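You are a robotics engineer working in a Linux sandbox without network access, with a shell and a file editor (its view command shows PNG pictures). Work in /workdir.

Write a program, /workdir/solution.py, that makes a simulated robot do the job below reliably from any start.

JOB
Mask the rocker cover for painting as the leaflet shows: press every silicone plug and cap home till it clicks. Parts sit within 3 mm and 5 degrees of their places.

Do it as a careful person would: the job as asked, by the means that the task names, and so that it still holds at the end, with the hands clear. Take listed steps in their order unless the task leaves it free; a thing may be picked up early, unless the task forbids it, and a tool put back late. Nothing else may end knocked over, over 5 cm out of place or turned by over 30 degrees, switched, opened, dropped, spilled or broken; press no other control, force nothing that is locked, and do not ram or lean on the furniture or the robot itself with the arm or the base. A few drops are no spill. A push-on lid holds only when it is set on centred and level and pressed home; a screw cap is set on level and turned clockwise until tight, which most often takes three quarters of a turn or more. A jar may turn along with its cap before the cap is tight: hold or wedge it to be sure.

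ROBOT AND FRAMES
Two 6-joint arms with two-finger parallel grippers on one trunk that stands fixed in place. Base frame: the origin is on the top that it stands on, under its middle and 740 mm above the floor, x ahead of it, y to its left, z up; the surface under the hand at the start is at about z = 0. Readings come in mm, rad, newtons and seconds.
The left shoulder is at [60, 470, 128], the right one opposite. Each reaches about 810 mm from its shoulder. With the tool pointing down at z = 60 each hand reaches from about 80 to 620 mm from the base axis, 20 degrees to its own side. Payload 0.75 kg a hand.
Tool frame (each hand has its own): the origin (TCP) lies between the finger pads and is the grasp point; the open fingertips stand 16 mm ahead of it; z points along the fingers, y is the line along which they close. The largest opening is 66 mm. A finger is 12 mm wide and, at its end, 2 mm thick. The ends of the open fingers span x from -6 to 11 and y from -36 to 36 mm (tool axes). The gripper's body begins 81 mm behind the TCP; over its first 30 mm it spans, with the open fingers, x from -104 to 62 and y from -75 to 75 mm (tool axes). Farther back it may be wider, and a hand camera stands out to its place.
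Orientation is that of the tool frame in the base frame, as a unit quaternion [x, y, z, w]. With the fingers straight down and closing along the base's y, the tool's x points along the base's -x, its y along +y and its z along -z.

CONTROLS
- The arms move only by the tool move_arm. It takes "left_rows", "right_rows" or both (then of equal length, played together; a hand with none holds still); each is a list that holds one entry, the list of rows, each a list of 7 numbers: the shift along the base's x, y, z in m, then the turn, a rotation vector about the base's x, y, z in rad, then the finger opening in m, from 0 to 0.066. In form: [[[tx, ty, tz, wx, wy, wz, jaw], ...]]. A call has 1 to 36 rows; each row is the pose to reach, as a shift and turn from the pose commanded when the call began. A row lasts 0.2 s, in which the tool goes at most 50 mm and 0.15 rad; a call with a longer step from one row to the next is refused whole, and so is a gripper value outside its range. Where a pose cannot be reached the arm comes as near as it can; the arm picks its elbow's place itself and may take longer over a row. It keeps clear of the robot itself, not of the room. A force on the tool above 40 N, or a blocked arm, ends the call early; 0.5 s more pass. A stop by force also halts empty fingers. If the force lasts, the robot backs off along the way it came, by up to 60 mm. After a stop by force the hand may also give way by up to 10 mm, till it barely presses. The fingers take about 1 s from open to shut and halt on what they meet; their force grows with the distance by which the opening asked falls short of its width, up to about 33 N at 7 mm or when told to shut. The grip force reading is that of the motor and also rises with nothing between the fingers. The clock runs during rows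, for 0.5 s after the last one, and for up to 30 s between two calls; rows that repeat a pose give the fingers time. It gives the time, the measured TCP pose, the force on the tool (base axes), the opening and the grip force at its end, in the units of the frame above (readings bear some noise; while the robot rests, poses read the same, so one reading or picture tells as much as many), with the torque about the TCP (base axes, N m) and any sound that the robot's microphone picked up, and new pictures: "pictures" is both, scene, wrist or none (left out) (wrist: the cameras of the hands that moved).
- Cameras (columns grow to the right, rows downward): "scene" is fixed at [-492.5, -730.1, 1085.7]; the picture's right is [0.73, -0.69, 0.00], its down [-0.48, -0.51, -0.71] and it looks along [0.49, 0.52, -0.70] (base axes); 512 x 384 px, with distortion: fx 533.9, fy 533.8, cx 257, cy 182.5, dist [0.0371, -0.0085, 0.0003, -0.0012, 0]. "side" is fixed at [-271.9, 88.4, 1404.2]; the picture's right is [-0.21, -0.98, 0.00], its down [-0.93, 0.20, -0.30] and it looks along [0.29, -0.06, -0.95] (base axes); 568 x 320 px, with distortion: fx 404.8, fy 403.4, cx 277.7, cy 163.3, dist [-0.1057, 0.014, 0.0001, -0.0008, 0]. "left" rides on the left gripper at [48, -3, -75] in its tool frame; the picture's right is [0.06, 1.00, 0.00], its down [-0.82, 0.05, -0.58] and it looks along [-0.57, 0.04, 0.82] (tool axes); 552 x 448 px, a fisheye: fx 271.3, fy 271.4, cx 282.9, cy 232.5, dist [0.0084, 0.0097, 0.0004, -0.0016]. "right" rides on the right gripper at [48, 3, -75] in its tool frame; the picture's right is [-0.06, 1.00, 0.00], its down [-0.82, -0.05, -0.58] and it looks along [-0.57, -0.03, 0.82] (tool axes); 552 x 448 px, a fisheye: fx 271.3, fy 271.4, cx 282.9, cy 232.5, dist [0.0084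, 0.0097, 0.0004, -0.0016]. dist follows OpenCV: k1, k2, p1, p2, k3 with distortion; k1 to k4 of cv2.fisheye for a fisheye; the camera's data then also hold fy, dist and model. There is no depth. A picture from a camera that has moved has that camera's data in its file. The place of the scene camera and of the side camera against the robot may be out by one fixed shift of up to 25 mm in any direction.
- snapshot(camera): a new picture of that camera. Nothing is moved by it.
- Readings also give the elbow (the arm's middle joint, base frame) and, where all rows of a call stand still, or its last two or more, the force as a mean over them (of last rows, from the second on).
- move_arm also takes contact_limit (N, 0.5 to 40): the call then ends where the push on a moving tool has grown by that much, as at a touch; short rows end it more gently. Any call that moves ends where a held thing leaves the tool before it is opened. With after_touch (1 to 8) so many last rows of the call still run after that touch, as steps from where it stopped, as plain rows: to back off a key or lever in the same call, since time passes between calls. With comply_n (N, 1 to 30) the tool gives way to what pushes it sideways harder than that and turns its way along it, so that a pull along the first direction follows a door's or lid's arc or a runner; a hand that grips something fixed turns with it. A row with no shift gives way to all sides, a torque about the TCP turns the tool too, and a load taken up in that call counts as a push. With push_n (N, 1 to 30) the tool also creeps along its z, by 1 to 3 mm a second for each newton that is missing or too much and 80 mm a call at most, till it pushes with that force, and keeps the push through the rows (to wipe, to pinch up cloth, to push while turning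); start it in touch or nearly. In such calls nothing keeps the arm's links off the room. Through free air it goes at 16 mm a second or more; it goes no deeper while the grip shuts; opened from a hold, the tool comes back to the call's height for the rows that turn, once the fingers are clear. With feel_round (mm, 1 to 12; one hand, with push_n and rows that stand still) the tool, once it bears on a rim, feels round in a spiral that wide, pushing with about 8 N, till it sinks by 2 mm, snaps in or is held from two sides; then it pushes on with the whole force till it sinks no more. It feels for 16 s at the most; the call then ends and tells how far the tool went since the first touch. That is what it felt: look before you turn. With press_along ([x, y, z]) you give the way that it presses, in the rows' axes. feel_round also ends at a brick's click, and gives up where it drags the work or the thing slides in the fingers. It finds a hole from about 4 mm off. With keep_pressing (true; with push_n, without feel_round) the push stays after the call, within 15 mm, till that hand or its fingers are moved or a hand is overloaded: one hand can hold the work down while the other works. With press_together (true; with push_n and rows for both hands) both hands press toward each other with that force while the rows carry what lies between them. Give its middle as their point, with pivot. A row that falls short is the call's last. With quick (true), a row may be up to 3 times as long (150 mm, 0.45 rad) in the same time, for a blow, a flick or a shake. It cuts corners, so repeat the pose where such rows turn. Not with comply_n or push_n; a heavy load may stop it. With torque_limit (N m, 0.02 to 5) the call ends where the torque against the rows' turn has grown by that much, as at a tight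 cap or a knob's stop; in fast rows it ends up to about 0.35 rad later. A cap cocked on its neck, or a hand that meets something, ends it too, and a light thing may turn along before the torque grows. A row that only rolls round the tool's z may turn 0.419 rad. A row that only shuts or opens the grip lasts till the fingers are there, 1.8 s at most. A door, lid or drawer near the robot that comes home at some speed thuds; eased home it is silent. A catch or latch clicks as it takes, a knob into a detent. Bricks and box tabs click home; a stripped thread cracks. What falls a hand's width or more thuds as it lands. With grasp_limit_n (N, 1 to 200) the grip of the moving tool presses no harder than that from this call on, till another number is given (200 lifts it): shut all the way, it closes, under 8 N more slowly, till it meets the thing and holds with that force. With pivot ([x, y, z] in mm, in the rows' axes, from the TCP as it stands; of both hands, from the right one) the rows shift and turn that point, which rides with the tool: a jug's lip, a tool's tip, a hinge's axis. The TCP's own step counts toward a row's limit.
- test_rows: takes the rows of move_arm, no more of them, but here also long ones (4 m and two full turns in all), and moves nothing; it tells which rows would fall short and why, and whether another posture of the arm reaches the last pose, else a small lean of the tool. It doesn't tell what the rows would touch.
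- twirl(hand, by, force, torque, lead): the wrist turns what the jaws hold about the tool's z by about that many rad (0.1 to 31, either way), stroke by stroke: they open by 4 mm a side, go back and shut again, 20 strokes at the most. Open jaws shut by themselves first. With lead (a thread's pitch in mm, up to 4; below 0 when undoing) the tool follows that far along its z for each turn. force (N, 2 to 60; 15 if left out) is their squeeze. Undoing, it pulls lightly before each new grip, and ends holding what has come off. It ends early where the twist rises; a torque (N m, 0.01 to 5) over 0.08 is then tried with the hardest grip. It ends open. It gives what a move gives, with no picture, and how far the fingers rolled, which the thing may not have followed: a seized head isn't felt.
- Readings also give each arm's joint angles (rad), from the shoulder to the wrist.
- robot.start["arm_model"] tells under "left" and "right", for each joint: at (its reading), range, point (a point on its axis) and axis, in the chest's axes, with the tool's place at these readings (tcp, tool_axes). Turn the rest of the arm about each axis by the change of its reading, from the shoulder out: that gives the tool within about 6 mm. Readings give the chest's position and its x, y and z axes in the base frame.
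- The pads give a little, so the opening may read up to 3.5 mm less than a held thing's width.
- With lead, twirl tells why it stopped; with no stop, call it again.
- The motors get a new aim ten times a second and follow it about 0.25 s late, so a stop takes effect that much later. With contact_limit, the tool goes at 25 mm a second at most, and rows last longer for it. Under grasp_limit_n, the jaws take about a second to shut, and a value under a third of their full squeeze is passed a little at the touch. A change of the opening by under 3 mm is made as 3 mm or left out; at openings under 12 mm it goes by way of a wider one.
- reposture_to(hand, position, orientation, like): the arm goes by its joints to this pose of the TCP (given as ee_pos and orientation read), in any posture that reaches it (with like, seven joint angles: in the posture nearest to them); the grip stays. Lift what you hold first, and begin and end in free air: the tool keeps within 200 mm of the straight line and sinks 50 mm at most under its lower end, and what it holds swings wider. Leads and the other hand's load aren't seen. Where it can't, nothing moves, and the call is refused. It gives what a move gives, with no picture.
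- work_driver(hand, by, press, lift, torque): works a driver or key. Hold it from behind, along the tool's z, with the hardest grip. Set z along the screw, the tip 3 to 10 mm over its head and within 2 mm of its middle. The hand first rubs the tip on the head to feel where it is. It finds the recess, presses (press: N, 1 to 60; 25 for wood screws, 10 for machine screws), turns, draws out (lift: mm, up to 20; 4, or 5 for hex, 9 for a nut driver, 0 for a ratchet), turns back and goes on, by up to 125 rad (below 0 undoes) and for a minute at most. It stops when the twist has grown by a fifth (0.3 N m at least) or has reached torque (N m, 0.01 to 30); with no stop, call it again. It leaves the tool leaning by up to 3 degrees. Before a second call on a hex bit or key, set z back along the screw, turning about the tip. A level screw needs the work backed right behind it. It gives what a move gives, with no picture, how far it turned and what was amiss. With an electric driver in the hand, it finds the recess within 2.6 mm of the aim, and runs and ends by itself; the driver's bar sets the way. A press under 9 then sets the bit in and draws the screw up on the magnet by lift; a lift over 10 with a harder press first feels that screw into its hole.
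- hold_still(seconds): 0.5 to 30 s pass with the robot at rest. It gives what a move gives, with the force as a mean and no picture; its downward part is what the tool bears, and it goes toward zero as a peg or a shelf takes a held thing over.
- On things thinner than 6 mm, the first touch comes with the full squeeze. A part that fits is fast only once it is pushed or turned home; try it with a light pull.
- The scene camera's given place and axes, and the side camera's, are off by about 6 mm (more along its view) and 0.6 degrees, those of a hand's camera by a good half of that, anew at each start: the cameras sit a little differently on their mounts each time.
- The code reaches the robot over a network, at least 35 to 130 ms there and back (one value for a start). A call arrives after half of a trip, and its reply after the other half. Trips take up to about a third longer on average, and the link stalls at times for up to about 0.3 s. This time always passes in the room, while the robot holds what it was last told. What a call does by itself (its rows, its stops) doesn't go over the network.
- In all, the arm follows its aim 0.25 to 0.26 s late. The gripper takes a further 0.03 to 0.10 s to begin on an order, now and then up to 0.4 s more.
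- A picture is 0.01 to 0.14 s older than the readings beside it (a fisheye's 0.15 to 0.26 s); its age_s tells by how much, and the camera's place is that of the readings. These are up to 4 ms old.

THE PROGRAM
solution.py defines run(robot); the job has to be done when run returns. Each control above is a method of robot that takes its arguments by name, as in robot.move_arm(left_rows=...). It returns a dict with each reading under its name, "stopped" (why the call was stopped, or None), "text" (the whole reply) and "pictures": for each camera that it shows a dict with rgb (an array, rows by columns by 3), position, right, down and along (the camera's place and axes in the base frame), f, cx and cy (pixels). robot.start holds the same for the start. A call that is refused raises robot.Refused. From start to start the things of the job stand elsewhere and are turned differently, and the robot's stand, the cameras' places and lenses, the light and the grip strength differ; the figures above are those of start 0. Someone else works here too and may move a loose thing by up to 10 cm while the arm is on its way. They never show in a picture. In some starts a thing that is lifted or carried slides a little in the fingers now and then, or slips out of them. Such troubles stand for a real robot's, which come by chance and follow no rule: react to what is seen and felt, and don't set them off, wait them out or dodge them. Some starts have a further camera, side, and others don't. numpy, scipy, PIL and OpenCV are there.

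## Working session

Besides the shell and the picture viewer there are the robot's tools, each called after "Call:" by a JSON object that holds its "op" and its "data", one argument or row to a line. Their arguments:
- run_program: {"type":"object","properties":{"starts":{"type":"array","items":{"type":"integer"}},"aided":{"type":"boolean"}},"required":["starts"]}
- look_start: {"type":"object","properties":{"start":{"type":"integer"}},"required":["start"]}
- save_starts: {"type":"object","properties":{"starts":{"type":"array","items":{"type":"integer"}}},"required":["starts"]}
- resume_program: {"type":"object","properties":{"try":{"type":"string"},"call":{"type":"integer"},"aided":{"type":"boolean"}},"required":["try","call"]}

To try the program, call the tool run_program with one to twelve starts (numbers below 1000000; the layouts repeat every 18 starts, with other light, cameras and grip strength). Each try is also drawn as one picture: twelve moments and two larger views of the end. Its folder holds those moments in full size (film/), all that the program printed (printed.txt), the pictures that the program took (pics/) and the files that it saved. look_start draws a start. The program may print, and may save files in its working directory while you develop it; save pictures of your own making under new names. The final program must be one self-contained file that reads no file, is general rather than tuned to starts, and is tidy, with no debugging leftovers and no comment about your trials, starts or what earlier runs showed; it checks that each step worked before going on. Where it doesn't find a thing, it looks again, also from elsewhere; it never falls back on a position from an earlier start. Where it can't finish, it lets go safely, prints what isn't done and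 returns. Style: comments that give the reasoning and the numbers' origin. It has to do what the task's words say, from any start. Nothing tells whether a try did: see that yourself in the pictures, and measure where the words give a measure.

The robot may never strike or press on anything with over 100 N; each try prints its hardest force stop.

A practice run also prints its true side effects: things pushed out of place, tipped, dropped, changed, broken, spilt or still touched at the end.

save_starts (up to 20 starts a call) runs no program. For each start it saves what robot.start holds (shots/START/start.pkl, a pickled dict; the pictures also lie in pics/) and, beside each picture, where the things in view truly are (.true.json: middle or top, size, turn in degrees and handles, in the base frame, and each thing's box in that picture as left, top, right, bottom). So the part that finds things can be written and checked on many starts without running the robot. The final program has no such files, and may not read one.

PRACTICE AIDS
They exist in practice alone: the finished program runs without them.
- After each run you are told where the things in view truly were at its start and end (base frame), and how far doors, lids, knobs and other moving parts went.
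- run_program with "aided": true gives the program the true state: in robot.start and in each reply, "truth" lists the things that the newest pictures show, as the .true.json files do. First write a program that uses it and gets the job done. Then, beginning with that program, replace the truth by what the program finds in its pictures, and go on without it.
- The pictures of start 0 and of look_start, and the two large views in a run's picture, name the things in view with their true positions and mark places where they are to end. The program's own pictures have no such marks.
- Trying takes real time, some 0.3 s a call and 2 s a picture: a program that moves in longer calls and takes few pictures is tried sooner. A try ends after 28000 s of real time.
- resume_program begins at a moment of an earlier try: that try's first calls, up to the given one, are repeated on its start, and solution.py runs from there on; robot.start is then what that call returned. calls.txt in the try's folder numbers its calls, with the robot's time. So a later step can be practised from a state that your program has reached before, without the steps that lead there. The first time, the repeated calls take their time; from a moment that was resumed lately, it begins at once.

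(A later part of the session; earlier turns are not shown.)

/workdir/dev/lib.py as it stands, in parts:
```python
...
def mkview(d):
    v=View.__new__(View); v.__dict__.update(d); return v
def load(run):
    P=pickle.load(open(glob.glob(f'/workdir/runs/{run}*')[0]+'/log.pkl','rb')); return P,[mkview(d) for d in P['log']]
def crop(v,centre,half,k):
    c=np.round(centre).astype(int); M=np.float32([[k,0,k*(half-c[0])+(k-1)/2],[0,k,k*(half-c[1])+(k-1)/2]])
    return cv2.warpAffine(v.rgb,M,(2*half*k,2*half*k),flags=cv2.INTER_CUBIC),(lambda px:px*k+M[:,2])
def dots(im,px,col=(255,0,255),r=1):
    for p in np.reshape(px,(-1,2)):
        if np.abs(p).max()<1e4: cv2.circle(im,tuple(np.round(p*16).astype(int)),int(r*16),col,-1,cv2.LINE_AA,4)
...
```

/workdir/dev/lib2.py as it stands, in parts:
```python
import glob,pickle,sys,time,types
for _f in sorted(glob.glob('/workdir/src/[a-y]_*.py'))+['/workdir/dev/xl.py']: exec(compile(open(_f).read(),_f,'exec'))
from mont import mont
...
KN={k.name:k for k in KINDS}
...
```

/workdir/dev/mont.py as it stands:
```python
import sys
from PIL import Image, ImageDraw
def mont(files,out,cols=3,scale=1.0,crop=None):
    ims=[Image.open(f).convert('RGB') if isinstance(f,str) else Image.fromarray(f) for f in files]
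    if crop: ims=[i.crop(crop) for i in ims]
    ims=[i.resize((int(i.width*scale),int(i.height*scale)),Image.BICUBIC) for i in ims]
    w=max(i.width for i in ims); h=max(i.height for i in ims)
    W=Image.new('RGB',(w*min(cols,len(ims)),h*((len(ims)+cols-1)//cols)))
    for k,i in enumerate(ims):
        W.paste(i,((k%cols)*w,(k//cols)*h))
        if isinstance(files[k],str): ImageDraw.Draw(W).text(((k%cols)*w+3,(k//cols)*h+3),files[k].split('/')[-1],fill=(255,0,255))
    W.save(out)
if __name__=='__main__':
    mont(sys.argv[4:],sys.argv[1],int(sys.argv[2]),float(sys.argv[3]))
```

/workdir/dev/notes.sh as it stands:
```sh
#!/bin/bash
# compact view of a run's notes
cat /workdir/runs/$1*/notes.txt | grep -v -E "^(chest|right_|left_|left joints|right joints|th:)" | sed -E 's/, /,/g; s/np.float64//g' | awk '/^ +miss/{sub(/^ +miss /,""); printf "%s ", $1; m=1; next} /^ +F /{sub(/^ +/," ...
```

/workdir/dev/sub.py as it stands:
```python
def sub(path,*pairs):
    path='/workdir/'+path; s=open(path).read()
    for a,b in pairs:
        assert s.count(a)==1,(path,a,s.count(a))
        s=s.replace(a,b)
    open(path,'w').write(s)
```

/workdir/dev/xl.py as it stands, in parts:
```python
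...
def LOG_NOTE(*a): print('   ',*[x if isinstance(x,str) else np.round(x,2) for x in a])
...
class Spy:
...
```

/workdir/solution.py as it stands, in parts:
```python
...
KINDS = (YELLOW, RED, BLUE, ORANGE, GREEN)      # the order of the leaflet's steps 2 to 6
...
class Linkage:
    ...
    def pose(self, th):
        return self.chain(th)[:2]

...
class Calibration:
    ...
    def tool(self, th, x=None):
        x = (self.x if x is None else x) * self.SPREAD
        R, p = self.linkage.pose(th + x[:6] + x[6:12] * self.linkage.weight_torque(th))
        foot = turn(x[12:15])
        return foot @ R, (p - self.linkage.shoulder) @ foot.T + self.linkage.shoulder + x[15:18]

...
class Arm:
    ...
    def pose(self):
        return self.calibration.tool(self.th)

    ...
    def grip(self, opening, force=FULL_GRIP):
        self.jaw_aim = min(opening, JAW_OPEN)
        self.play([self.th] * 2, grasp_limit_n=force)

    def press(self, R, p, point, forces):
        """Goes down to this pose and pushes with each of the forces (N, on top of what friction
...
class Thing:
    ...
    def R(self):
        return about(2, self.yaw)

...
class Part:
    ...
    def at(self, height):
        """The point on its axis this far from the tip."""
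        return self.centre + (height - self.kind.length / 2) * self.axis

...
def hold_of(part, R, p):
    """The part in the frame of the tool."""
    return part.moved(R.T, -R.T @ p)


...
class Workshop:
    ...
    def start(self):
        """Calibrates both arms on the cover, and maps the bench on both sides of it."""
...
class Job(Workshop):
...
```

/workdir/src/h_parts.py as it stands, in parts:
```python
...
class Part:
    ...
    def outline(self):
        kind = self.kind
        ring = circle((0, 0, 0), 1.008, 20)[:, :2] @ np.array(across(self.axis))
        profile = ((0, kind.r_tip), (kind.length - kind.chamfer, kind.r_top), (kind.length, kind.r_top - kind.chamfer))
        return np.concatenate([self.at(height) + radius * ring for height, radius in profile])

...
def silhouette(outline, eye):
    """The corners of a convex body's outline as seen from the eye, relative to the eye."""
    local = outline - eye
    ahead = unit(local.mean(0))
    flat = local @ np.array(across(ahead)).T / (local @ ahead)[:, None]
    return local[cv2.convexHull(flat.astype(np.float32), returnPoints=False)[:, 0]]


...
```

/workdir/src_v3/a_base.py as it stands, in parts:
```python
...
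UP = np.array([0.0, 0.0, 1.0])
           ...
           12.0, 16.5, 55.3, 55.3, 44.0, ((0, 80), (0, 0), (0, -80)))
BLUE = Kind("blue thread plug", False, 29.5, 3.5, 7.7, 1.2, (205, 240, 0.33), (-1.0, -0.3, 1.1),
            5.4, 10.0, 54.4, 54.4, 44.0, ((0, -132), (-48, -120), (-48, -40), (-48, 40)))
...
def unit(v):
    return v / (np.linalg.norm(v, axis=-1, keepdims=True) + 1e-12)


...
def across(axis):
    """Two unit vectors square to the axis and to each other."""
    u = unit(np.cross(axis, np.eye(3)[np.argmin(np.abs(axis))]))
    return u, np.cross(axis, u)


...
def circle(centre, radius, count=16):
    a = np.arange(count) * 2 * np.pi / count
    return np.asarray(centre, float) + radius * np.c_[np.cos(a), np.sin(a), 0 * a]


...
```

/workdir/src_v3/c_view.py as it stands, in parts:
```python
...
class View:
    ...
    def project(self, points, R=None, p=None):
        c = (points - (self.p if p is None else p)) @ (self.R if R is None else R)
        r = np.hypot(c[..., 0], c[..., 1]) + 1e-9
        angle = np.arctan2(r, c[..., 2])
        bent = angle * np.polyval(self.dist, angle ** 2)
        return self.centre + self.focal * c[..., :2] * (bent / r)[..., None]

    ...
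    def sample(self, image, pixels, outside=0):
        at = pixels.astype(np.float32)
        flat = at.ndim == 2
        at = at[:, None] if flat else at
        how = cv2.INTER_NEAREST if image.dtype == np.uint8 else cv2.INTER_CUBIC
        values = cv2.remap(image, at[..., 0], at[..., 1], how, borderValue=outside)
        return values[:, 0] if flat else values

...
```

View /workdir/v/a.png

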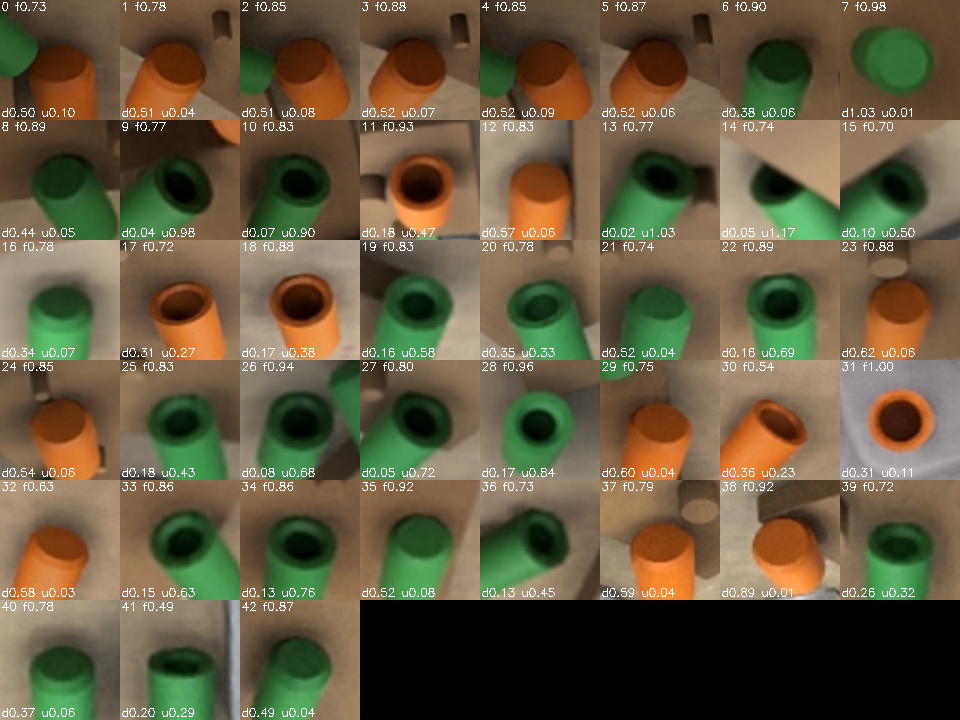

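```bash
cd /workdir/dev; cat > e2v.py <<'EOF'
from lib2 import *
OPEN={9,10,11,13,14,15,17,18,19,20,22,25,26,27,28,30,31,33,34,36,39,41}
D_=[]
for run in sorted(glob.glob('/workdir/runs/0[23]*/log.pkl')):
    r=run.split('/')[-2]
    try: P=pickle.load(open(run,'rb'))
    except Exception as e: continue
    ev=[e for e in P.get('ev',[]) if e[0]=='end']
    if not ev: continue
    P,V=load(r)
    for e in ev:
        v=V[e[1]]; D_.append((v,Part(KN[e[2]],e[3],e[4]),e[5],len(D_) in OPEN))
pickle.dump([(v.__dict__,c.kind.name,c.centre,c.axis,s,o) for v,c,s,o in D_],open('/tmp/ends.pkl','wb'))
EOF
python3 e2v.py; sed -n 1,200p /workdir/src/c_view.py | sed -n 1,110p; grep -n "def mkview" -A22 lib.py
```

```text
# ---------------------------------------------------------------------------
# Pictures of the hand cameras
# ---------------------------------------------------------------------------
# One finger in the tool frame, with y counted outward from its tip's inner face.
# The three sharp edges of its outline, each with the dark side on its right:
FINGER_EDGES = np.array([[[16.9, 21.9, -28.5], [8.4, 3.4, 13.9]],
                         [[5.0, 0.0, 17.5], [-1.2, -0.1, 17.2]],
                         [[-3.5, 0.4, 13.4], [-23.3, 5.9, -40.7]]])
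# Its two convex pieces, the wedge and the knuckle behind it:
FINGER_PIECES = (np.array([[7.4, 0, 17.6], [-3.3, 0, 17.3], [7.7, 1.9, 17.5], [18, 24.2, -33.6],
                           [16, 6.8, -35], [-27, 6.9, -51], [-27, 8, -57], [10, 30, -57]]),
                 np.array([[16, 6.8, -35], [18, 24.2, -33.6], [24, 6.6, -42], [27, 7, -50],
                           [27, 24, -44], [28, 24, -54], [18, 8, -66], [18, 26, -66],
                           [-20, 7, -56], [-20, 7, -72]]))
GREY, WARM = (1 / 3, 1 / 3, 1 / 3), (1.0, 1.0, -2.0)
CALIBRATED = np.diag(np.repeat([0.004, 0.9], 3) ** 2)      # covariance (rad, mm) of a pose got from the joints


def both_fingers(points, jaw):
    shifted = points + np.multiply.outer(jaw, [[0, 0.5, 0]])
    return shifted, shifted * [1, -1, 1]


class View:
    """A fisheye picture with the pose (R, p) from which it was taken."""

    def __init__(self, picture, th, jaw, gains=1.0):
        self.rgb, self.gains = picture["rgb"], gains
        self.covariance = CALIBRATED
        self.contours = {}
        self.focal = np.array([picture["f"], picture["fy"]])
        self.centre = np.array([picture["cx"], picture["cy"]])
        self.dist = np.r_[np.array(picture["dist"])[::-1], 1.0]
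        self.th, self.jaw = th, jaw
        self.R, self.p = np.eye(3), np.zeros(3)
        self.hidden = np.zeros(self.rgb.shape[:2], np.uint8)

    @cached_property
    def smooth(self):
        return cv2.GaussianBlur((self.rgb * self.gains).astype(np.float32), (0, 0), 0.7)

    @cached_property
    def warmth(self):
        """Red less blue, over the brightness; NaN where hidden.  In any light the bench
        has about 0.08 more than the grey and white things, and the boards 0.17."""
        warmth = (self.smooth[..., 0] - self.smooth[..., 2]) / (self.smooth.sum(2) + 10)
        return np.where(self.hidden, np.nan, np.clip(warmth, -0.1, 0.3)).astype(np.float32)

    @cached_property
    def colours(self):
        """For each pixel, 1 + the number of the kind whose colour it has, else 0.  Orange
        in bright light pales to the boards' saturation, but is far richer in red;
        dark pixels must be more saturated, as grain and shade colour them."""
        hue, saturation, value = cv2.split(cv2.cvtColor(np.maximum(self.smooth, 0), cv2.COLOR_RGB2HSV))
        hue, chroma = (hue + 60) % 360 - 60, saturation * value
        colours = np.zeros(hue.shape, np.uint8)
        for k, kind in enumerate(KINDS):
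            low, high, least = kind.hue
            colours[(hue > low) & (hue < high) & (chroma > np.minimum(least * value + 8, 105))] = k + 1
        return colours * (1 - self.hidden)

    def contour(self, kind):
        """Rays to the outlines of this kind's colour, and outward directions at them."""
        if kind not in self.contours:
            mask = cv2.morphologyEx((self.colours == KINDS.index(kind) + 1).astype(np.uint8),
                                    cv2.MORPH_OPEN, np.ones((3, 3), np.uint8))
            outlines = cv2.findContours(mask, cv2.RETR_EXTERNAL, cv2.CHAIN_APPROX_NONE)[0]
            pixels = np.concatenate([np.zeros((1, 2), int)] + [o[:, 0] for o in outlines])[:30000]
            blurred = cv2.GaussianBlur(mask.astype(np.float32), (0, 0), 1.3)
            normals = -unit(np.stack([cv2.Sobel(blurred, -1, *d)[pixels[:, 1], pixels[:, 0]] for d in ((1, 0), (0, 1))], 1))
            pixels, strength = self.find_edges(pixels + 0.5 * normals, normals, kind.tint, 2.5)
            pixels, normals = pixels[strength > 6], normals[strength > 6]
            rays = self.rays(pixels) @ self.R
            self.contours[kind] = rays, unit(self.rays(pixels + normals) @ self.R - rays)
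        return [v @ self.R.T for v in self.contours[kind]]

    def doubt(self, point):
        """Covariance of where this view puts a point, from the doubt about its own pose."""
        jac = np.c_[np.cross(np.eye(3), point - self.p).T, np.eye(3)]
        return jac @ self.covariance @ jac.T + 0.1 ** 2 * np.eye(3)

    def project(self, points, R=None, p=None):
        c = (points - (self.p if p is None else p)) @ (self.R if R is None else R)
        r = np.hypot(c[..., 0], c[..., 1]) + 1e-9
        angle = np.arctan2(r, c[..., 2])
        bent = angle * np.polyval(self.dist, angle ** 2)
        return self.centre + self.focal * c[..., :2] * (bent / r)[..., None]

    def rays(self, pixels):
        xy = (pixels - self.centre) / self.focal
        bent = np.linalg.norm(xy, axis=-1) + 1e-9
        angle = bent
        for _ in range(5):
            angle = bent / np.polyval(self.dist, angle ** 2)
        c = np.concatenate([xy * (np.sin(angle) / bent)[..., None], np.cos(angle)[..., None]], -1)
        return c @ self.R.T

    def on_plane(self, pixels, z):
        rays = self.rays(pixels)
        return self.p + rays * ((z - self.p[2]) / np.minimum(rays[..., 2], -1e-3))[..., None]

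    def sample(self, image, pixels, outside=0):
        at = pixels.astype(np.float32)
        flat = at.ndim == 2
        at = at[:, None] if flat else at
        how = cv2.INTER_NEAREST if image.dtype == np.uint8 else cv2.INTER_CUBIC
        values = cv2.remap(image, at[..., 0], at[..., 1], how, borderValue=outside)
        return values[:, 0] if flat else values

    def shows(self, points):
6:def mkview(d):
7-    v=View.__new__(View); v.__dict__.update(d); return v
8-def load(run):
9-    P=pickle.load(open(glob.glob(f'/workdir/runs/{run}*')[0]+'/log.pkl','rb')); return P,[mkview(d) for d in P['log']]
10-def crop(v,centre,half,k):
11-    c=np.round(centre).astype(int); M=np.float32([[k,0,k*(half-c[0])+(k-1)/2],[0,k,k*(half-c[1])+(k-1)/2]])
12-    return cv2.warpAffine(v.rgb,M,(2*half*k,2*half*k),flags=cv2.INTER_CUBIC),(lambda px:px*k+M[:,2])
13-def dots(im,px,col=(255,0,255),r=1):
14-    for p in np.reshape(px,(-1,2)):
15-        if np.abs(p).max()<1e4: cv2.circle(im,tuple(np.round(p*16).astype(int)),int(r*16),col,-1,cv2.LINE_AA,4)
16-def boxpts(lo,hi,n=12):
17-    c=np.array(list(itertools.product(*zip(lo,hi))),float); out=[]
18-    for a,b in itertools.combinations(range(8),2):
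19-        if (c[a]!=c[b]).sum()==1: out.append(np.linspace(c[a],c[b],n))
20-    return np.concatenate(out)
21-import time,types
22-def LOG_VIEW(v): pass
23-def offline(run):
24-    P,V=load(run); W=Workshop(types.SimpleNamespace(start=P['start']))
25-    for A in W.arms:
26-        lk=A.linkage; A.calibration.__dict__.update(P['cal'][A.side]); A.calibration.linkage=lk; A.th=lk.angles(*W.home(A))
27-    for v in V: v.arm=W.arms[v.side=='right']
28-    W.views=V; W.corner=make_corner((400,W.arms[0].calibration.shoulder()[1]+110))
```

```bash
cd /workdir/dev; cat > e3v.py <<'EOF'
from lib2 import *
D_=[]
for d,kn,c,a,s,o in pickle.load(open('/tmp/ends.pkl','rb')):
    v=mkview(d); D_.append((v,Part(KN[kn],c,a),s,o))
rng=np.random.default_rng(0)
def feats(v,cap,sign,sh):
    end=cap.centre+sign*cap.kind.length/2*cap.axis+sh
    ring=circle((0,0,0),cap.kind.r_top,16)[:,:2]@np.array(across(cap.axis))
    ch=np.argmax(cap.kind.tint)
    S=lambda rs:v.sample(v.smooth,v.project(end+np.concatenate([r*ring for r in rs])))[:,ch]
    inner=S((0.1,0.25,0.4)); 
    rim=np.max([S((r,)) for r in (0.62,0.72,0.82)],0)
    face=S((0.15,0.35,0.55)); 
    return np.percentile(inner,25)/np.percentile(rim,25), np.percentile(inner,25)/np.percentile(rim,50),face.std()/face.mean()
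for i,(v,cap,s,o) in enumerate(D_):
    F=np.array([feats(v,cap,s,rng.normal(0,0.4,3)*(j>0)) for j in range(30)])
    print(i,'OPEN ' if o else 'shut ',cap.kind.name[:3],'%.2f'%abs(cap.axis@unit(v.p-cap.centre)),' '.join('%.2f[%.2f %.2f]'%(F[0,k],F[:,k].min(),F[:,k].max()) for k in range(3)))
EOF
python3 e3v.py | sort -k2,2 -k5,5
```

```text
13 OPEN  gre 0.77 0.07[0.06 0.09] 0.06[0.06 0.07] 1.03[0.90 1.22]
10 OPEN  gre 0.83 0.12[0.09 0.19] 0.11[0.08 0.16] 0.90[0.74 0.94]
26 OPEN  gre 0.94 0.13[0.10 0.25] 0.11[0.08 0.22] 0.68[0.66 0.78]
27 OPEN  gre 0.80 0.15[0.13 0.22] 0.13[0.11 0.20] 0.72[0.70 0.81]
9 OPEN  gre 0.77 0.16[0.07 0.27] 0.12[0.06 0.21] 0.98[0.81 1.04]
14 OPEN  gre 0.74 0.16[0.12 0.42] 0.13[0.06 0.19] 1.17[0.86 1.23]
28 OPEN  gre 0.96 0.21[0.15 0.30] 0.19[0.14 0.23] 0.84[0.76 0.85]
11 OPEN  ora 0.93 0.24[0.17 0.35] 0.22[0.16 0.28] 0.47[0.43 0.56]
34 OPEN  gre 0.86 0.26[0.20 0.39] 0.24[0.17 0.33] 0.76[0.62 0.77]
33 OPEN  gre 0.86 0.27[0.20 0.36] 0.25[0.17 0.31] 0.63[0.50 0.66]
36 OPEN  gre 0.73 0.27[0.23 0.39] 0.23[0.19 0.32] 0.45[0.45 0.77]
22 OPEN  gre 0.89 0.29[0.20 0.48] 0.28[0.18 0.37] 0.69[0.48 0.69]
31 OPEN  ora 1.00 0.30[0.29 0.38] 0.29[0.28 0.30] 0.11[0.07 0.39]
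18 OPEN  ora 0.88 0.31[0.24 0.58] 0.30[0.21 0.40] 0.38[0.35 0.52]
25 OPEN  gre 0.83 0.32[0.28 0.38] 0.28[0.25 0.36] 0.43[0.40 0.52]
19 OPEN  gre 0.83 0.33[0.27 0.50] 0.28[0.23 0.34] 0.58[0.50 0.60]
15 OPEN  gre 0.70 0.35[0.22 1.17] 0.27[0.21 0.59] 0.50[0.32 0.55]
41 OPEN  gre 0.49 0.62[0.48 1.09] 0.60[0.41 0.81] 0.29[0.23 0.39]
39 OPEN  gre 0.72 0.68[0.55 0.86] 0.61[0.51 0.70] 0.32[0.26 0.32]
20 OPEN  gre 0.78 0.72[0.57 0.94] 0.65[0.52 0.71] 0.33[0.27 0.34]
30 OPEN  ora 0.54 0.74[0.57 0.96] 0.69[0.51 0.72] 0.23[0.14 0.25]
17 OPEN  ora 0.72 0.82[0.55 1.12] 0.67[0.52 0.68] 0.27[0.24 0.30]
16 shut  gre 0.78 0.78[0.72 1.03] 0.66[0.61 0.77] 0.07[0.06 0.19]
40 shut  gre 0.78 0.85[0.78 0.98] 0.74[0.67 0.88] 0.06[0.05 0.10]
7 shut  gre 0.98 1.00[1.00 1.09] 1.00[1.00 1.01] 0.01[0.01 0.02]
6 shut  gre 0.90 1.02[0.94 1.08] 0.96[0.80 0.98] 0.06[0.05 0.10]
21 shut  gre 0.74 1.02[0.99 1.08] 0.92[0.88 0.98] 0.04[0.04 0.06]
38 shut  ora 0.92 1.02[1.01 1.07] 0.98[0.97 0.99] 0.01[0.01 0.02]
42 shut  gre 0.87 1.05[1.00 1.07] 0.91[0.74 0.97] 0.04[0.04 0.14]
8 shut  gre 0.89 1.05[1.02 1.08] 0.84[0.76 0.92] 0.05[0.04 0.21]
24 shut  ora 0.85 1.05[1.04 1.08] 0.84[0.84 0.91] 0.06[0.05 0.08]
29 shut  ora 0.75 1.05[1.04 1.11] 0.95[0.93 0.99] 0.04[0.03 0.05]
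35 shut  gre 0.92 1.05[1.04 1.13] 0.94[0.83 0.99] 0.08[0.04 0.25]
37 shut  ora 0.79 1.07[1.04 1.13] 0.97[0.95 1.00] 0.04[0.03 0.05]
23 shut  ora 0.88 1.08[1.06 1.11] 0.93[0.92 0.95] 0.06[0.04 0.06]
32 shut  ora 0.63 1.08[1.06 1.13] 1.01[0.99 1.01] 0.03[0.02 0.06]
4 shut  ora 0.85 1.10[1.07 1.19] 0.96[0.91 1.04] 0.09[0.08 0.10]
12 shut  ora 0.83 1.10[1.08 1.16] 0.98[0.97 0.99] 0.06[0.05 0.08]
2 shut  ora 0.85 1.10[1.08 1.14] 0.94[0.89 1.01] 0.08[0.07 0.10]
1 shut  ora 0.78 1.13[1.06 1.20] 0.99[0.95 1.00] 0.04[0.03 0.07]
5 shut  ora 0.87 1.13[1.10 1.24] 0.94[0.90 0.98] 0.06[0.06 0.09]
3 shut  ora 0.88 1.15[1.08 1.20] 0.91[0.89 0.93] 0.07[0.06 0.10]
0 shut  ora 0.73 1.18[1.14 1.22] 0.95[0.91 0.97] 0.10[0.08 0.11]
```

```bash
cd /workdir; cat dev/pr.sh; for r in runs/02[4-9]* runs/03*; do [ -f $r/notes.txt ] && awk -v r=$(basename $r) '/^ +F /{sub(/^ +/,""); last=$0; all=all" | "$2} /CLICK/{ if($0 ~ /blue/) print r, $0, last, all; all=""}' $r/notes.txt; done | sed -E 's/ +/ /g; s/thread plug //; s/, /,/g' | sort -t'[' -k2,2 | cut -c1-150
```

```text
#!/bin/bash
# last press line before each CLICK/NOCLICK
for d in /workdir/runs/$1*; do echo "== $d"; awk '/^ +over /{o=$2" "$5" "$6} /^ +F /{l=$0} /CLICK/{gsub(/, /,",",l); sub(/^ +/,"",l); print $1,$2,o,"|",substr(l,1,70)}' $d/notes.txt; done
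028_start39 CLICK blue [ -48 -120] F 13 [-0.1,-0.0,0.6] [-0.1,-3.1,18.9] 13.6 SNAP | -1 | 0 | 7 | 13
028_start42 CLICK blue [ -48 -120] F 13 [-0.3,0.4,0.4] [-2.8,1.8,19.1] 13.7 SNAP | -1 | 0 | 7 | 13
032_start56 CLICK blue [ -48 -120] F 13 [-0.4,-0.4,0.6] [2.2,-6.6,22.6] 13.8 SNAP | -1 | 0 | 7 | 13
032_start61 CLICK blue [ -48 -120] F 13 [-0.3,0.6,-0.7] [3.4,-9.5,24.2] 13.3 SNAP | -1 | 0 | 7 | 13
032_start62 CLICK blue [ -48 -120] F 13 [0.8,0.3,-0.4] [4.4,-10.4,25.9] 13.8 SNAP | -1 | 0 | 7 | 13
032_start63 CLICK blue [ -48 -120] F 19 [0.2,1.3,-2.6] [3.0,-16.7,20.0] 13.4 SNAP | -1 | 0 | 7 | 13 | 19
028_start42 CLICK blue [ 0 -132] F 13 [0.0,0.0,0.3] [-5.7,4.3,16.9] 13.7 SNAP | -1 | 0 | 7 | 13
032_start56 CLICK blue [ 0 -132] F 13 [-0.2,-0.4,0.6] [-0.4,-2.4,20.3] 13.4 SNAP | -1 | 0 | 7 | 13
032_start62 CLICK blue [ 0 -132] F 13 [-0.4,-0.5,1.1] [1.4,-7.1,22.5] 13.8 SNAP | -1 | 0 | 7 | 13
032_start63 CLICK blue [ 0 -132] F 13 [-1.0,3.4,-5.1] [1.8,-4.6,19.8] 11.8 SNAP | -1 | 0 | 7 | 13
032_start64 CLICK blue [ 0 -132] F 13 [-0.2,0.2,-1.2] [0.1,-6.5,19.3] 13.7 SNAP | -1 | 0 | 7 | 13
028_start39 CLICK blue [ 0 -132] F 19 [-0.1,-0.0,-4.0] [1.2,6.7,26.5] 12.7 SNAP | -1 | 0 | 7 | 13 | 19
032_start54 NOCLICK blue [ 0 -132] F 19 [1.0,0.9,0.1] [2.1,-14.1,25.7] 13.3 | -1 | 0 | 7 | 13 | 19
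032_start61 CLICK blue [ 0 -132] F 19 [-1.0,2.0,-5.2] [2.0,-4.4,22.8] 12.9 SNAP | -1 | 0 | 7 | 13 | 19
032_start70 NOCLICK blue [ 0 -132] F 19 [0.3,4.1,-2.6] [-0.6,-0.2,28.0] 13.8 | -1 | 0 | 7 | 13 | 19
028_start39 NOCLICK blue [ 0 -132] F 25 [-1.8,-2.3,-3.4] [2.5,5.0,18.7] 12.4 | -1 | 0 | 7 | 13 | 19 | 25
028_start39 CLICK blue [-48 -40] F 13 [0.1,0.2,0.4] [2.3,-2.9,17.9] 13.6 SNAP | -1 | 0 | 7 | 13
028_start42 CLICK blue [-48 -40] F 13 [-0.7,-0.2,-0.4] [-0.3,-3.0,23.9] 13.7 SNAP | -1 | 0 | 7 | 13
032_start56 CLICK blue [-48 -40] F 13 [0.9,-0.0,-2.8] [1.2,-7.4,21.6] 13.8 SNAP | -1 | 0 | 7 | 13
032_start61 CLICK blue [-48 -40] F 13 [0.2,1.0,-0.9] [-9.3,11.1,20.4] 13.7 SNAP | -1 | 0 | 7 | 13
032_start62 CLICK blue [-48 -40] F 13 [2.9,0.9,-2.5] [1.5,-5.1,22.0] 12.2 SNAP | -1 | 0 | 7 | 13
032_start63 CLICK blue [-48 -40] F 13 [0.2,0.2,-0.7] [-0.2,-1.3,21.3] 13.8 SNAP | -1 | 0 | 7 | 13
032_start64 CLICK blue [-48 -40] F 13 [0.6,0.8,0.3] [-1.6,-2.9,20.7] 13.7 SNAP | -1 | 0 | 7 | 13
028_start39 CLICK blue [-48 40] F 13 [0.9,1.0,0.2] [1.8,-6.8,21.1] 13.6 SNAP | -1 | 0 | 7 | 13
028_start39 NOCLICK blue [-48 40] F 13 [5.8,5.7,-6.0] [-0.7,1.2,1.3] 0.0 stopped in row 5 (left hand): the held thing left the tool; the commanded pos
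032_start54 CLICK blue [-48 40] F 13 [0.4,0.3,0.2] [-0.7,2.8,22.7] 13.6 SNAP | -1 | 0 | 7 | 13
032_start56 CLICK blue [-48 40] F 13 [0.5,-0.8,0.9] [-2.9,-3.2,22.8] 13.8 SNAP | -1 | 0 | 7 | 13
032_start61 CLICK blue [-48 40] F 13 [-0.4,0.0,0.2] [-1.7,4.6,23.6] 13.7 SNAP | -1 | 0 | 7 | 13
032_start62 CLICK blue [-48 40] F 13 [0.3,0.5,-1.4] [-5.2,3.1,22.8] 13.1 SNAP | -1 | 0 | 7 | 13
032_start63 CLICK blue [-48 40] F 13 [-0.5,0.4,-1.2] [-2.8,-0.3,21.2] 13.4 SNAP | -1 | 0 | 7 | 13
032_start64 CLICK blue [-48 40] F 13 [-0.6,0.6,-0.3] [-2.0,2.9,20.5] 13.7 SNAP | -1 | 0 | 7 | 13
028_start42 CLICK blue [-48 40] F 7 [0.4,0.4,0.3] [1.7,-0.7,19.8] 13.7 SNAP | -1 | 0 | 7
```

```bash
cd /workdir; dev/notes.sh 032_start70 420 | tail -32; ls runs/032_start70; tail -12 runs/032_start70/calls.txt | cut -c1-250
```

```text
F -1 [-1.0,0.0,3.9] [-0.6,-2.3,-1.8] 13.8   | F 0 [-0.6,0.5,1.4] [-2.3,1.8,4.4] 13.8   | F 7 [-0.3,0.7,0.0] [-1.8,0.1,13.4] 13.8   | F 13 [-0.5,2.7,-1.2] [-2.1,3.7,21.5] 13.8   | F 19 [0.3,4.1,-2.6] [-0.6,-0.2,28.0] 13.8   | 
    NOCLICK blue thread plug [   0 -132]
  boards 6/34 20/41 14/41
[-0.2,-0.1,-0.8] F 0 [1.4,1.0,1.9] [0.8,-1.1,9.8] 0.0   | F 7 [2.6,0.2,1.3] [-0.3,-3.6,15.6] 0.0   | F 13 [3.0,-0.5,0.6] [1.7,-1.2,24.2] 0.0   | F 19 [4.0,-2.8,-0.3] [1.4,-5.7,29.2] 0.0   | F 25 [5.9,-6.7,-1.9] [2.7,-9.1,32.1] 0.0   | 
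  !! stopped in row 5 (right hand): the force on the tool passed its limit at 40 N (the readings are from after the stop); the commanded pose is now the measured one []
F 30 [6.9,-6.9,-0.9] [0.7,1.6,5.9] 0.0 stopped in row 5 (right hand): the force on the tool passed its limit at 40 N (the readings are from after the stop); the commanded pose is now the measured one  | 
Traceback (most recent call last):
  File "solution.py",line 2199,in run
    try: real_run(Spy(robot))
         ~~~~~~~~^^^^^^^^^^^^
  File "solution.py",line 2139,in run
    job.fill(kind)
    ~~~~~~~~^^^^^^
  File "solution.py",line 2095,in fill
    self.step(kind)
    ~~~~~~~~~^^^^^^
  File "solution.py",line 2080,in step
    self.tamp(*half_seated)
    ~~~~~~~~~^^^^^^^^^^^^^^
  File "solution.py",line 2045,in tamp
    LOG_NOTE("TAMP CLICK" if arm.clicked else "TAMP NOCLICK",part.kind.name,xy,borne,part.tamps,tip - FINGERTIP)
    ~~~~~~~~^^^^^^^^^^^^^^^^^^^^^^^^^^^^^^^^^^^^^^^^^^^^^^^^^^^^^^^^^^^^^^^^^^^^^^^^^^^^^^^^^^^^^^^^^^^^^^^^^^^^^^^^^
  File "solution.py",line 2155,in LOG_NOTE
    def LOG_NOTE(*a): print('   ',*[x if isinstance(x,str) else np.round(x,2) for x in a])
                                                                ~~~~~~~~^^^^^
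numpy._core._exceptions._UFuncOutputCastingError: Cannot cast ufunc 'multiply' output from dtype('float64') to dtype('bool') with casting rule 'same_kind'
calls.txt
film
film.png
log.pkl
notes.txt
pics
printed.txt
solution.py
242 603.8 s move_arm
243 607.6 s move_arm
244 612.5 s move_arm
245 615.2 s move_arm
246 618.1 s move_arm
247 620.9 s move_arm
248 622.3 s move_arm
249 624.1 s move_arm
250 625.8 s move_arm
251 627.6 s move_arm
252 629.3 s move_arm
253 630.9 s move_arm
```

```bash
cd /workdir; dev/notes.sh 032_start54 520 | tail -28 | head -16
```

```text
During handling of the above exception,another exception occurred:

Traceback (most recent call last):
  File "solution.py",line 2199,in run
    try: real_run(Spy(robot))
         ~~~~~~~~^^^^^^^^^^^^
  File "solution.py",line 2139,in run
    job.fill(kind)
    ~~~~~~~~^^^^^^
  File "solution.py",line 2095,in fill
    self.step(kind)
    ~~~~~~~~~^^^^^^
  File "solution.py",line 2080,in step
    self.tamp(*half_seated)
    ~~~~~~~~~^^^^^^^^^^^^^^
  File "solution.py",line 2045,in tamp
```

```bash
cd /workdir; dev/notes.sh 032_start54 520 | grep -B12 -m1 Traceback | cut -c1-480; dev/notes.sh 032_start70 420 | grep -B9 -m1 "NOCLICK" | cut -c1-200; cd dev; cat > m1.py <<'EOF'
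import pickle,sys,glob,numpy as np
P=pickle.load(open(glob.glob('/workdir/runs/'+sys.argv[1]+'*')[0]+'/log.pkl','rb'))
M=P['moves']; print(len(M)); print(M[-2][1]['text'][:1500])
for i,(k,o) in enumerate(M):
    h=[l for l in o['text'].split('\n') if 'heard' in l or 'sound' in l]
    if h: print(i,o['t'],h)
EOF
python3 m1.py 032_start70
```

```text
[-0.6,0.3,-1.0] [0.6,0.2,0.0] 
    jaw 12.9 19.55
    over left 0.05 2.53 [ 46.99 240.  ] 1.27
  held v57 [(79,129),(124,183)] sup [0.63 0.65] tip [4.1,3.0,54.8] tilt [0.7,-2.9] chg [0.7,1.9,2.2] [0.1,-0.4]
[1.8,-1.7,-2.3] [0.7,-0.4,-1.3] [-1.0,0.4,-1.2] [0.9,0.5,-2.2] 
  held v59 [(51,136),(101,160)] sup [0.51 0.67] tip [1.0,1.9,10.4] tilt [-0.6,-0.6] chg [0.6,0.6,-1.3] [-0.5,-0.1]
[-1.6,-0.8,0.6] [1.4,0.6,-1.6] [-0.6,1.8,-1.7] [0.6,-1.4,0.8] 
  held v61 [(56,133),(116,169)] sup [0.44 0.71] tip [0.4,-0.8,15.5] tilt [-0.6,-0.7] chg [0.3,-0.4,0.4] [-0.3,-0.3]
F -1 [-0.3,-0.3,0.6] [-1.2,4.1,1.4] 13.3   | F 0 [0.5,0.1,0.3] [4.0,-7.3,3.8] 13.3   | F 7 [0.0,-0.2,0.6] [3.7,-11.6,12.3] 13.3   | F 13 [0.0,0.9,0.0] [-1.6,-4.5,17.8] 13.3   | F 19 [1.0,0.9,0.1] [2.1,-14.1,25.7] 13.3   | 
    NOCLICK blue thread plug [   0 -132]
  boards 0/0 30/58 12/19
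[0.2,-0.5,-1.7] F 0 [0.0,1.0,1.9] [0.4,0.4,7.7] 0.0   | F 7 [0.7,0.7,1.4] [0.3,-3.0,16.2] 0.0   | F 13 [1.1,-0.5,0.4] [1.1,-1.0,20.9] 0.0   | F 19 [0.8,-0.1,-0.7] [0.2,-1.2,26.3] 0.0  SNAP | 
Traceback (most recent call last):
[0.1,-0.4,1.5] [-0.9,0.0,0.1] 
    jaw 13.2 24.4
    over left 0.01 2.53 [ 46.18 248.  ] 1.36
  held v67 [(80,125),(117,186)] sup [0.59 0.49] tip [3.1,2.8,53.4] tilt [0.6,-1.6] chg [1.0,-0.1,-1.0] [0.2,0.6]
[0.0,0.7,-2.7] [-0.0,-1.5,1.2] [-0.9,1.0,-0.5] [0.6,-1.6,1.1] 
  held v69 [(47,120),(110,164)] sup [0.41 0.63] tip [-0.9,0.7,14.6] tilt [0.3,0.5] chg [-0.9,1.3,0.2] [0.2,-0.0]
[1.3,0.7,-3.3] [-0.0,0.0,3.9] [-2.4,0.9,0.9] [-0.2,0.3,-0.4] 
  held v71 [(46,122),(106,164)] sup [0.44 0.67] tip [0.3,-0.6,14.2] tilt [0.4,0.5] chg [0.1,-0.3,-0.1] [-0.0,-0.0]
F -1 [-1.0,0.0,3.9] [-0.6,-2.3,-1.8] 13.8   | F 0 [-0.6,0.5,1.4] [-2.3,1.8,4.4] 13.8   | F 7 [-0.3,0.7,0.0] [-1.8,0.1,13.4] 13.8   | F 13 [-0.5,2.7,-1.2] [-2.1,3.7,21.5] 13.8   | F 19 [0.3,4.1,-2.6] [
    NOCLICK blue thread plug [   0 -132]
232
t: 629.3
left_ee_pos: [280.9, 422.8, 296.0]
left_orientation: [0.009, 1.0, 0.009, 0.009]
left_ft_force: [2.0, -0.6, 0.6]
left_mean force: [1.65, -0.41, 0.47]
left_wrist_torque: [-0.02, -0.05, -0.04]
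left_grip_width: 23.6
left_finger_force: 0.1
left_joint angles: [0.229, -0.421, 0.0, 1.759, -0.021, 1.792, 0.206]
left_elbow: [-7.0, 485.1, 426.0]
right_ee_pos: [170.9, -140.9, 89.7]
right_orientation: [0.728, -0.677, -0.068, -0.083]
right_ft_force: [2.7, -9.1, 32.1]
right_mean force: [2.81, -8.05, 31.79]
right_wrist_torque: [-0.04, -0.11, -0.04]
right_grip_width: 0.0
right_finger_force: 23.3
right_joint angles: [1.21, -0.051, 0.0, 2.129, 0.082, 0.859, -0.48]
right_elbow: [76.2, -429.2, 431.0]
right joints allow a turn about the tool's z of: [3.491, -2.443]
chest position: [0.0, -0.0, 128.2]
chest axes: [[1.0, 0.0, 0.0002], [0.0, 1.0, -0.0001], [-0.0002, 0.0001, 1.0]]
89 270.1 ['heard: snap']
112 326.5 ['heard: snap']
141 393.6 ['heard: snap']
182 500.9 ['heard: snap']
```

```bash
cd /workdir; ls runs/032_start70/film runs/032_start70/pics | tail -30; cat runs/032_start70/printed.txt | tail -5; cd dev; cat > h5.py <<'EOF'
from lib2 import *
P,V=load(sys.argv[1]); k=KN[sys.argv[2]]; xy=eval(sys.argv[3]); ims=[]
part=Part(k,np.r_[xy,k.z_home+k.length/2],UP)
for i in [int(a) for a in sys.argv[4:]]:
    v=V[i]; half=int(30*271/np.linalg.norm(v.p-part.centre)); z=max(1,round(140/half))
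    im,f=crop(v,v.project(part.centre),half,z); raw=im.copy()
    dots(im,f(v.project(silhouette(part.outline(),v.p)+v.p)),(255,0,255),1.2)
    ims+= [cv2.resize(raw,(240,240)),cv2.resize(im,(240,240))]
print(len(V)); mont(ims,'/workdir/v/a.png',4)
EOF
python3 h5.py 032_start70 "blue thread plug" "(0,-132)" 71 72 73 74 75 76
```

```text
227_left.json
227_left.png
229_right.json
229_right.png
234_left.json
234_left.png
235_right.json
235_right.png
248_left.json
248_left.png
256_left.json
256_left.png
259_right.json
259_right.png
265_left.json
265_left.png
266_right.json
266_right.png
271_left.json
271_left.png
272_right.json
272_right.png
284_right.json
284_right.png
286_right.json
286_right.png
288_right.json
288_right.png
290_right.json
290_right.png
4 424 UFuncTypeError(<ufunc 'multiply'>, 'same_kind', dtype('float64'), dtype('bool'), 2)
77
```

View /workdir/v/a.png

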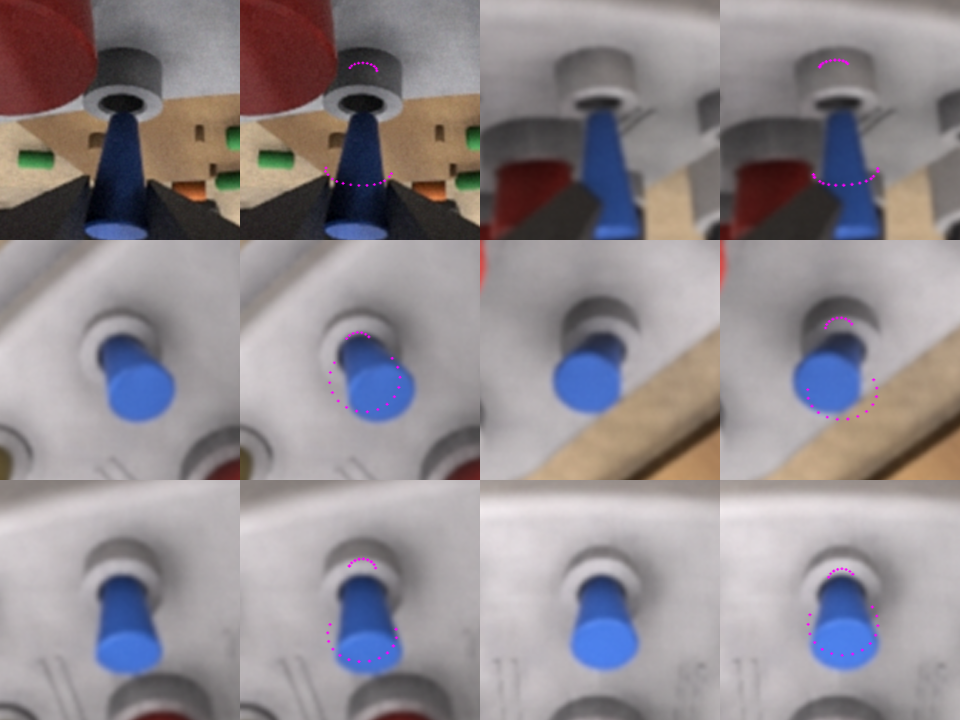

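```bash
cd /workdir; python3 -c "
import json
d=json.load(open('shots/3/pics/000_side.true.json')) if __import__('os').path.exists('shots/3/pics/000_side.true.json') else json.load(open('shots/3/pics/000_scene.true.json'))
print(json.dumps(d)[:1500])"; grep -n "" runs/032_start70/calls.txt | sed -n '195,240p' | tr '\n' ';' | cut -c1-1500; cat src/b_kin.py | sed -n 60,150p
```

```text
{"time_s": 0.0, "things": [{"name": "yellow filler plug", "centre": [231.0, 379.0, 16.0], "size": [37.0, 37.0, 32.0], "yaw": -2.0, "tilt": 82, "foot_top_z": [-8.0, 39.0], "box": [139, 140, 154, 154]}, {"name": "red well plug", "centre": [216.0, 238.0, 28.0], "size": [29.0, 29.0, 32.0], "yaw": -90.0, "tilt": 0, "foot_top_z": [12.0, 44.0], "box": [189, 154, 201, 165]}, {"name": "red well plug", "centre": [279.0, 308.0, 28.0], "size": [29.0, 29.0, 32.0], "yaw": -90.0, "tilt": 0, "foot_top_z": [12.0, 44.0], "box": [169, 126, 180, 139]}, {"name": "red well plug", "centre": [279.0, 238.0, 28.0], "size": [29.0, 29.0, 32.0], "yaw": -90.0, "tilt": 0, "foot_top_z": [12.0, 44.0], "box": [194, 131, 206, 142]}, {"name": "blue thread plug", "centre": [361.0, 316.0, 18.0], "size": [16.0, 16.0, 30.0], "yaw": 81.0, "tilt": 82, "foot_top_z": [6.0, 29.0], "box": [178, 100, 184, 111]}, {"name": "blue thread plug", "centre": [404.0, 220.0, 6.0], "size": [16.0, 16.0, 30.0], "yaw": 13.0, "tilt": 82, "foot_top_z": [-7.0, 18.0], "box": [213, 95, 224, 101]}, {"name": "blue thread plug", "centre": [380.0, 275.0, 15.0], "size": [16.0, 16.0, 30.0], "yaw": -12.0, "tilt": 180, "foot_top_z": [0.0, 30.0], "box": [194, 98, 201, 106]}, {"name": "blue thread plug", "centre": [350.0, 173.0, 6.0], "size": [16.0, 16.0, 30.0], "yaw": -61.0, "tilt": 82, "foot_top_z": [-6.0, 17.0], "box": [227, 113, 235, 124]}, {"name": "orange stub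 cap", "centre": [236.0, -262.0, 21.0], "size": [18.0, 18.0, 26.0], "yaw": 171.0, "til
195:195 493.6 s snapshot;196:196 496.3 s move_arm;197:197 497.4 s move_arm;198:198 499.2 s move_arm;199:199 500.9 s move_arm;200:200 502.5 s move_arm;201:201 503.9 s move_arm;202:202 506.7 s move_arm;203:203 511.8 s move_arm;204:204 514.0 s move_arm;205:205 522.1 s move_arm;206:206 526.9 s move_arm;207:207 528.0 s move_arm;208:208 529.9 s move_arm;209:209 530.2 s test_rows;210:210 533.0 s move_arm;211:211 535.3 s move_arm;212:212 536.6 s move_arm;213:213 539.1 s move_arm;214:214 545.2 s move_arm;215:215 549.3 s move_arm;216:216 554.1 s move_arm;217:217 555.6 s move_arm;218:218 558.1 s move_arm;219:219 559.7 s move_arm;220:220 561.2 s move_arm;221:221 562.8 s move_arm;222:222 564.5 s move_arm;223:223 564.8 s snapshot;224:224 565.1 s snapshot;225:225 567.0 s move_arm;226:226 568.5 s move_arm;227:227 570.3 s move_arm;228:228 571.8 s move_arm;229:229 572.1 s snapshot;230:230 572.4 s snapshot;231:231 575.1 s move_arm;232:232 576.3 s move_arm;233:233 578.0 s move_arm;234:234 579.8 s move_arm;235:235 581.5 s move_arm;236:236 583.0 s move_arm;237:237 584.4 s move_arm;238:238 587.5 s move_arm;239:239 592.8 s move_arm;240:240 594.4 s move_arm;
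        return np.stack([th0, th1, th2, np.arctan2(W[..., 1, 2], W[..., 0, 2]),
                         np.arccos(np.clip(W[..., 2, 2], -1, 1)),
                         np.arctan2(W[..., 2, 1], -W[..., 2, 0])], -1)

    def weight_torque(self, th):
        """Torque of the arm's own weight at each joint, N m, from rough link masses."""
        R, p, axes, points = self.chain(th)
        shoulder, elbow, wrist = points[..., 1, :], points[..., 2, :], points[..., 4, :]
        masses = ((0.8, 0.25 * shoulder + 0.75 * elbow, 2), (1.1, 0.5 * (elbow + wrist), 3),
                  (1.0, p + R @ np.array([-15.0, 0, -120]), 6))
        torque = np.zeros(th.shape)
        for kg, centre, joints in masses:
            moment = np.cross(centre[..., None, :] - points, -9.81e-3 * kg * UP)
            torque[..., :joints] += (moment * axes).sum(-1)[..., :joints]
        return torque


class Calibration:
    """Where the tool truly is, in the cover's frame, for given joint readings.

    The readings are degrees off, but in an orderly way: each joint has a zero
    error and bends under weight, and the arm's foot stands somewhere relative to
    the cover.  Every picture that shows the cover refines these numbers."""

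    # Prior spreads: zero errors (rad), bending (rad per N m), the foot's turn (rad)
    # and shift (mm), and what the fingers' outline leaves open of the camera's mount.
    SPREAD = np.r_[[0.05] * 6, 1e-6, 0.002, 0.004, 0.015, 0.015, 1e-6,
                   0.008, 0.008, 0.2, 200, 200, 4, [0.003] * 3, [0.3] * 3]
    # What this model cannot explain in one picture (play in the gears): rad, mm.
    SLACK = np.r_[[0.003] * 3, [0.6] * 3]

    def __init__(self, linkage):
        self.linkage = linkage
        self.x = np.zeros(len(self.SPREAD))
        self.mount = None          # the camera's axes and place in the tool frame
        self.sightings = []

    def tool(self, th, x=None):
        x = (self.x if x is None else x) * self.SPREAD
        R, p = self.linkage.pose(th + x[:6] + x[6:12] * self.linkage.weight_torque(th))
        foot = turn(x[12:15])
        return foot @ R, (p - self.linkage.shoulder) @ foot.T + self.linkage.shoulder + x[15:18]

    def shoulder(self):
        return self.linkage.shoulder + (self.x * self.SPREAD)[15:18]

    def elbow(self, th):
        return self.linkage.chain(th)[3][..., 2, :] - self.linkage.shoulder + self.shoulder()

    def elbow_side(self, th):
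        """The y of the elbow housing's left rear corner.  Seen from above, the housing is
        94 mm wide and begins 15 mm behind the upper arm's end."""
        x = self.x * self.SPREAD
        heading, out = th[..., 0] + x[0] + x[14], self.linkage.upper[2] * np.sin(th[..., 1] + x[1]) - 15
        return self.shoulder()[1] + out * np.sin(heading) + 47 * np.cos(heading)

    def camera_in_tool(self, x=None):
        x = (self.x if x is None else x) * self.SPREAD
        return turn(x[18:21]) @ self.mount[0], self.mount[1] + x[21:24]

    def camera(self, th, x=None):
        (R, p), (Rm, pm) = self.tool(th, x), self.camera_in_tool(x)
        return R @ Rm, p + R @ pm

    def angles(self, R, p):
        """The joint readings at which the tool is truly at this pose."""
        x = self.x * self.SPREAD
        foot, shoulder = turn(x[12:15]), self.linkage.shoulder
        th = self.linkage.angles(foot.T @ R, (p - x[15:18] - shoulder) @ foot + shoulder) - x[:6]
        return th - x[6:12] * self.linkage.weight_torque(th)

    def stand_with(self, other):
        """Both arms stand on one base, so the other's foot is a first guess at this one's."""
        self.x[12:18] = other.x[12:18]
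        arm_to_arm = self.linkage.shoulder - other.linkage.shoulder
        self.x[15:18] += (turn((other.x * self.SPREAD)[12:15]) @ arm_to_arm - arm_to_arm) / self.SPREAD[15:18]

    def add(self, th, R, p, covariance):
        whiten = np.linalg.cholesky(np.linalg.inv(covariance + np.diag(self.SLACK ** 2))).T
        self.sightings.append((th, R, p, whiten))
        th, R, p, whiten = map(np.array, zip(*self.sightings))

        def residual(x):
            Rc, pc = self.camera(th, x)
            return with_prior(apply(whiten, np.c_[turn_between(Rc, R), pc - p]).ravel(), 4.0, x)

        if len(self.sightings) == 1:       # the first one tells where the cover is at all
            self.x[15:17] += (p[0] - self.camera(th[0])[1])[:2] / self.SPREAD[15:17]
        self.x = gauss_newton(residual, self.x, 8 if len(th) < 8 else 2)[0]
```

```bash
cd /workdir/dev; python3 - <<'EOF'
from sub import sub
sub('dev/xl.py',("def LOG_NOTE(*a): print('   ',*[x if isinstance(x,str) else np.round(x,2) for x in a])","def LOG_NOTE(*a): print('   ',*[x if isinstance(x,str) else np.round(np.asarray(x,float),2) for x in a])"))
EOF
cat > state.py <<'EOF'
# python3 state.py RUN HELDVIEW -> dev/st.py with what a resumed experiment needs
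from lib2 import *
import base64,zlib
P,V=load(sys.argv[1]); i=int(sys.argv[2])
e=[e for e in P['ev'] if e[0]=='held' and e[1][0]==i][0]
S=dict(model=P['start']['arm_model'],chest=P['start']['chest position'],cal={s:dict(x=c['x'],mount=c['mount']) for s,c in P['cal'].items()},th=V[i].th,side=V[i].side,kind=e[2],centre=e[5],axis=e[6],home=e[7],filled=e[9],gains={v.side:v.gains for v in V[3:]})
open('st.py','w').write('import base64,zlib\nST=pickle.loads(zlib.decompress(base64.b64decode(%r)))\n'%base64.b64encode(zlib.compress(pickle.dumps(S))))
EOF
python3 state.py 032_start70 71
cat > r0.py <<'EOF'
def restore(robot):
    robot.start['arm_model']=ST['model']; robot.start['chest position']=ST['chest']
    W=Job(Spy(robot))
    for A in W.arms: A.calibration.__dict__.update(ST['cal'][A.side]); A.gains=ST['gains'][A.side]; A.clicked=False
    A=W.arms[ST['side']=='right']; A.jaw_aim=0; kind={k.name:k for k in KINDS}[ST['kind']]
    W.hold=hold_of(Part(kind,ST['centre'],ST['axis']),*A.calibration.tool(ST['th']))
    W.robot0=robot
    return W,A,kind
def tr(W,A,name,near):
    o=W.robot0.snapshot(camera=A.side); T=o['truth']; T=T['things'] if isinstance(T,dict) else T
    return [(t['centre'],t.get('tilt'),t.get('yaw'),t.get('foot_top_z')) for t in T if t['name']==name and t['centre'][2]>45]+[(t['centre'],t['yaw']) for t in T if 'cover' in t['name']]
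EOF
cat > e18.py <<'EOF'
def run(robot):
    W,A,kind=restore(robot); R,tip=A.pose()[0],W.hold.at(0)
    global LOG_PRESS
    old=LOG_PRESS
    def LOG_PRESS(arm,f,R,p,point): old(arm,f,R,p,point); print('        ',tr(W,A,kind.name,0))
    print(tr(W,A,kind.name,0))
    A.press(R,ST['home']-R@tip,tip,(7,13,19))
    print(tr(W,A,kind.name,0))
    A.grip(24); print(tr(W,A,kind.name,0))
EOF
cat > mr.sh <<'EOF'
#!/bin/bash
cd /workdir; cat src/[a-y]_*.py dev/xl.py dev/st.py dev/r0.py dev/$1.py > solution.py
EOF
chmod +x mr.sh; ./mr.sh e18
```

```text
(no output)
```

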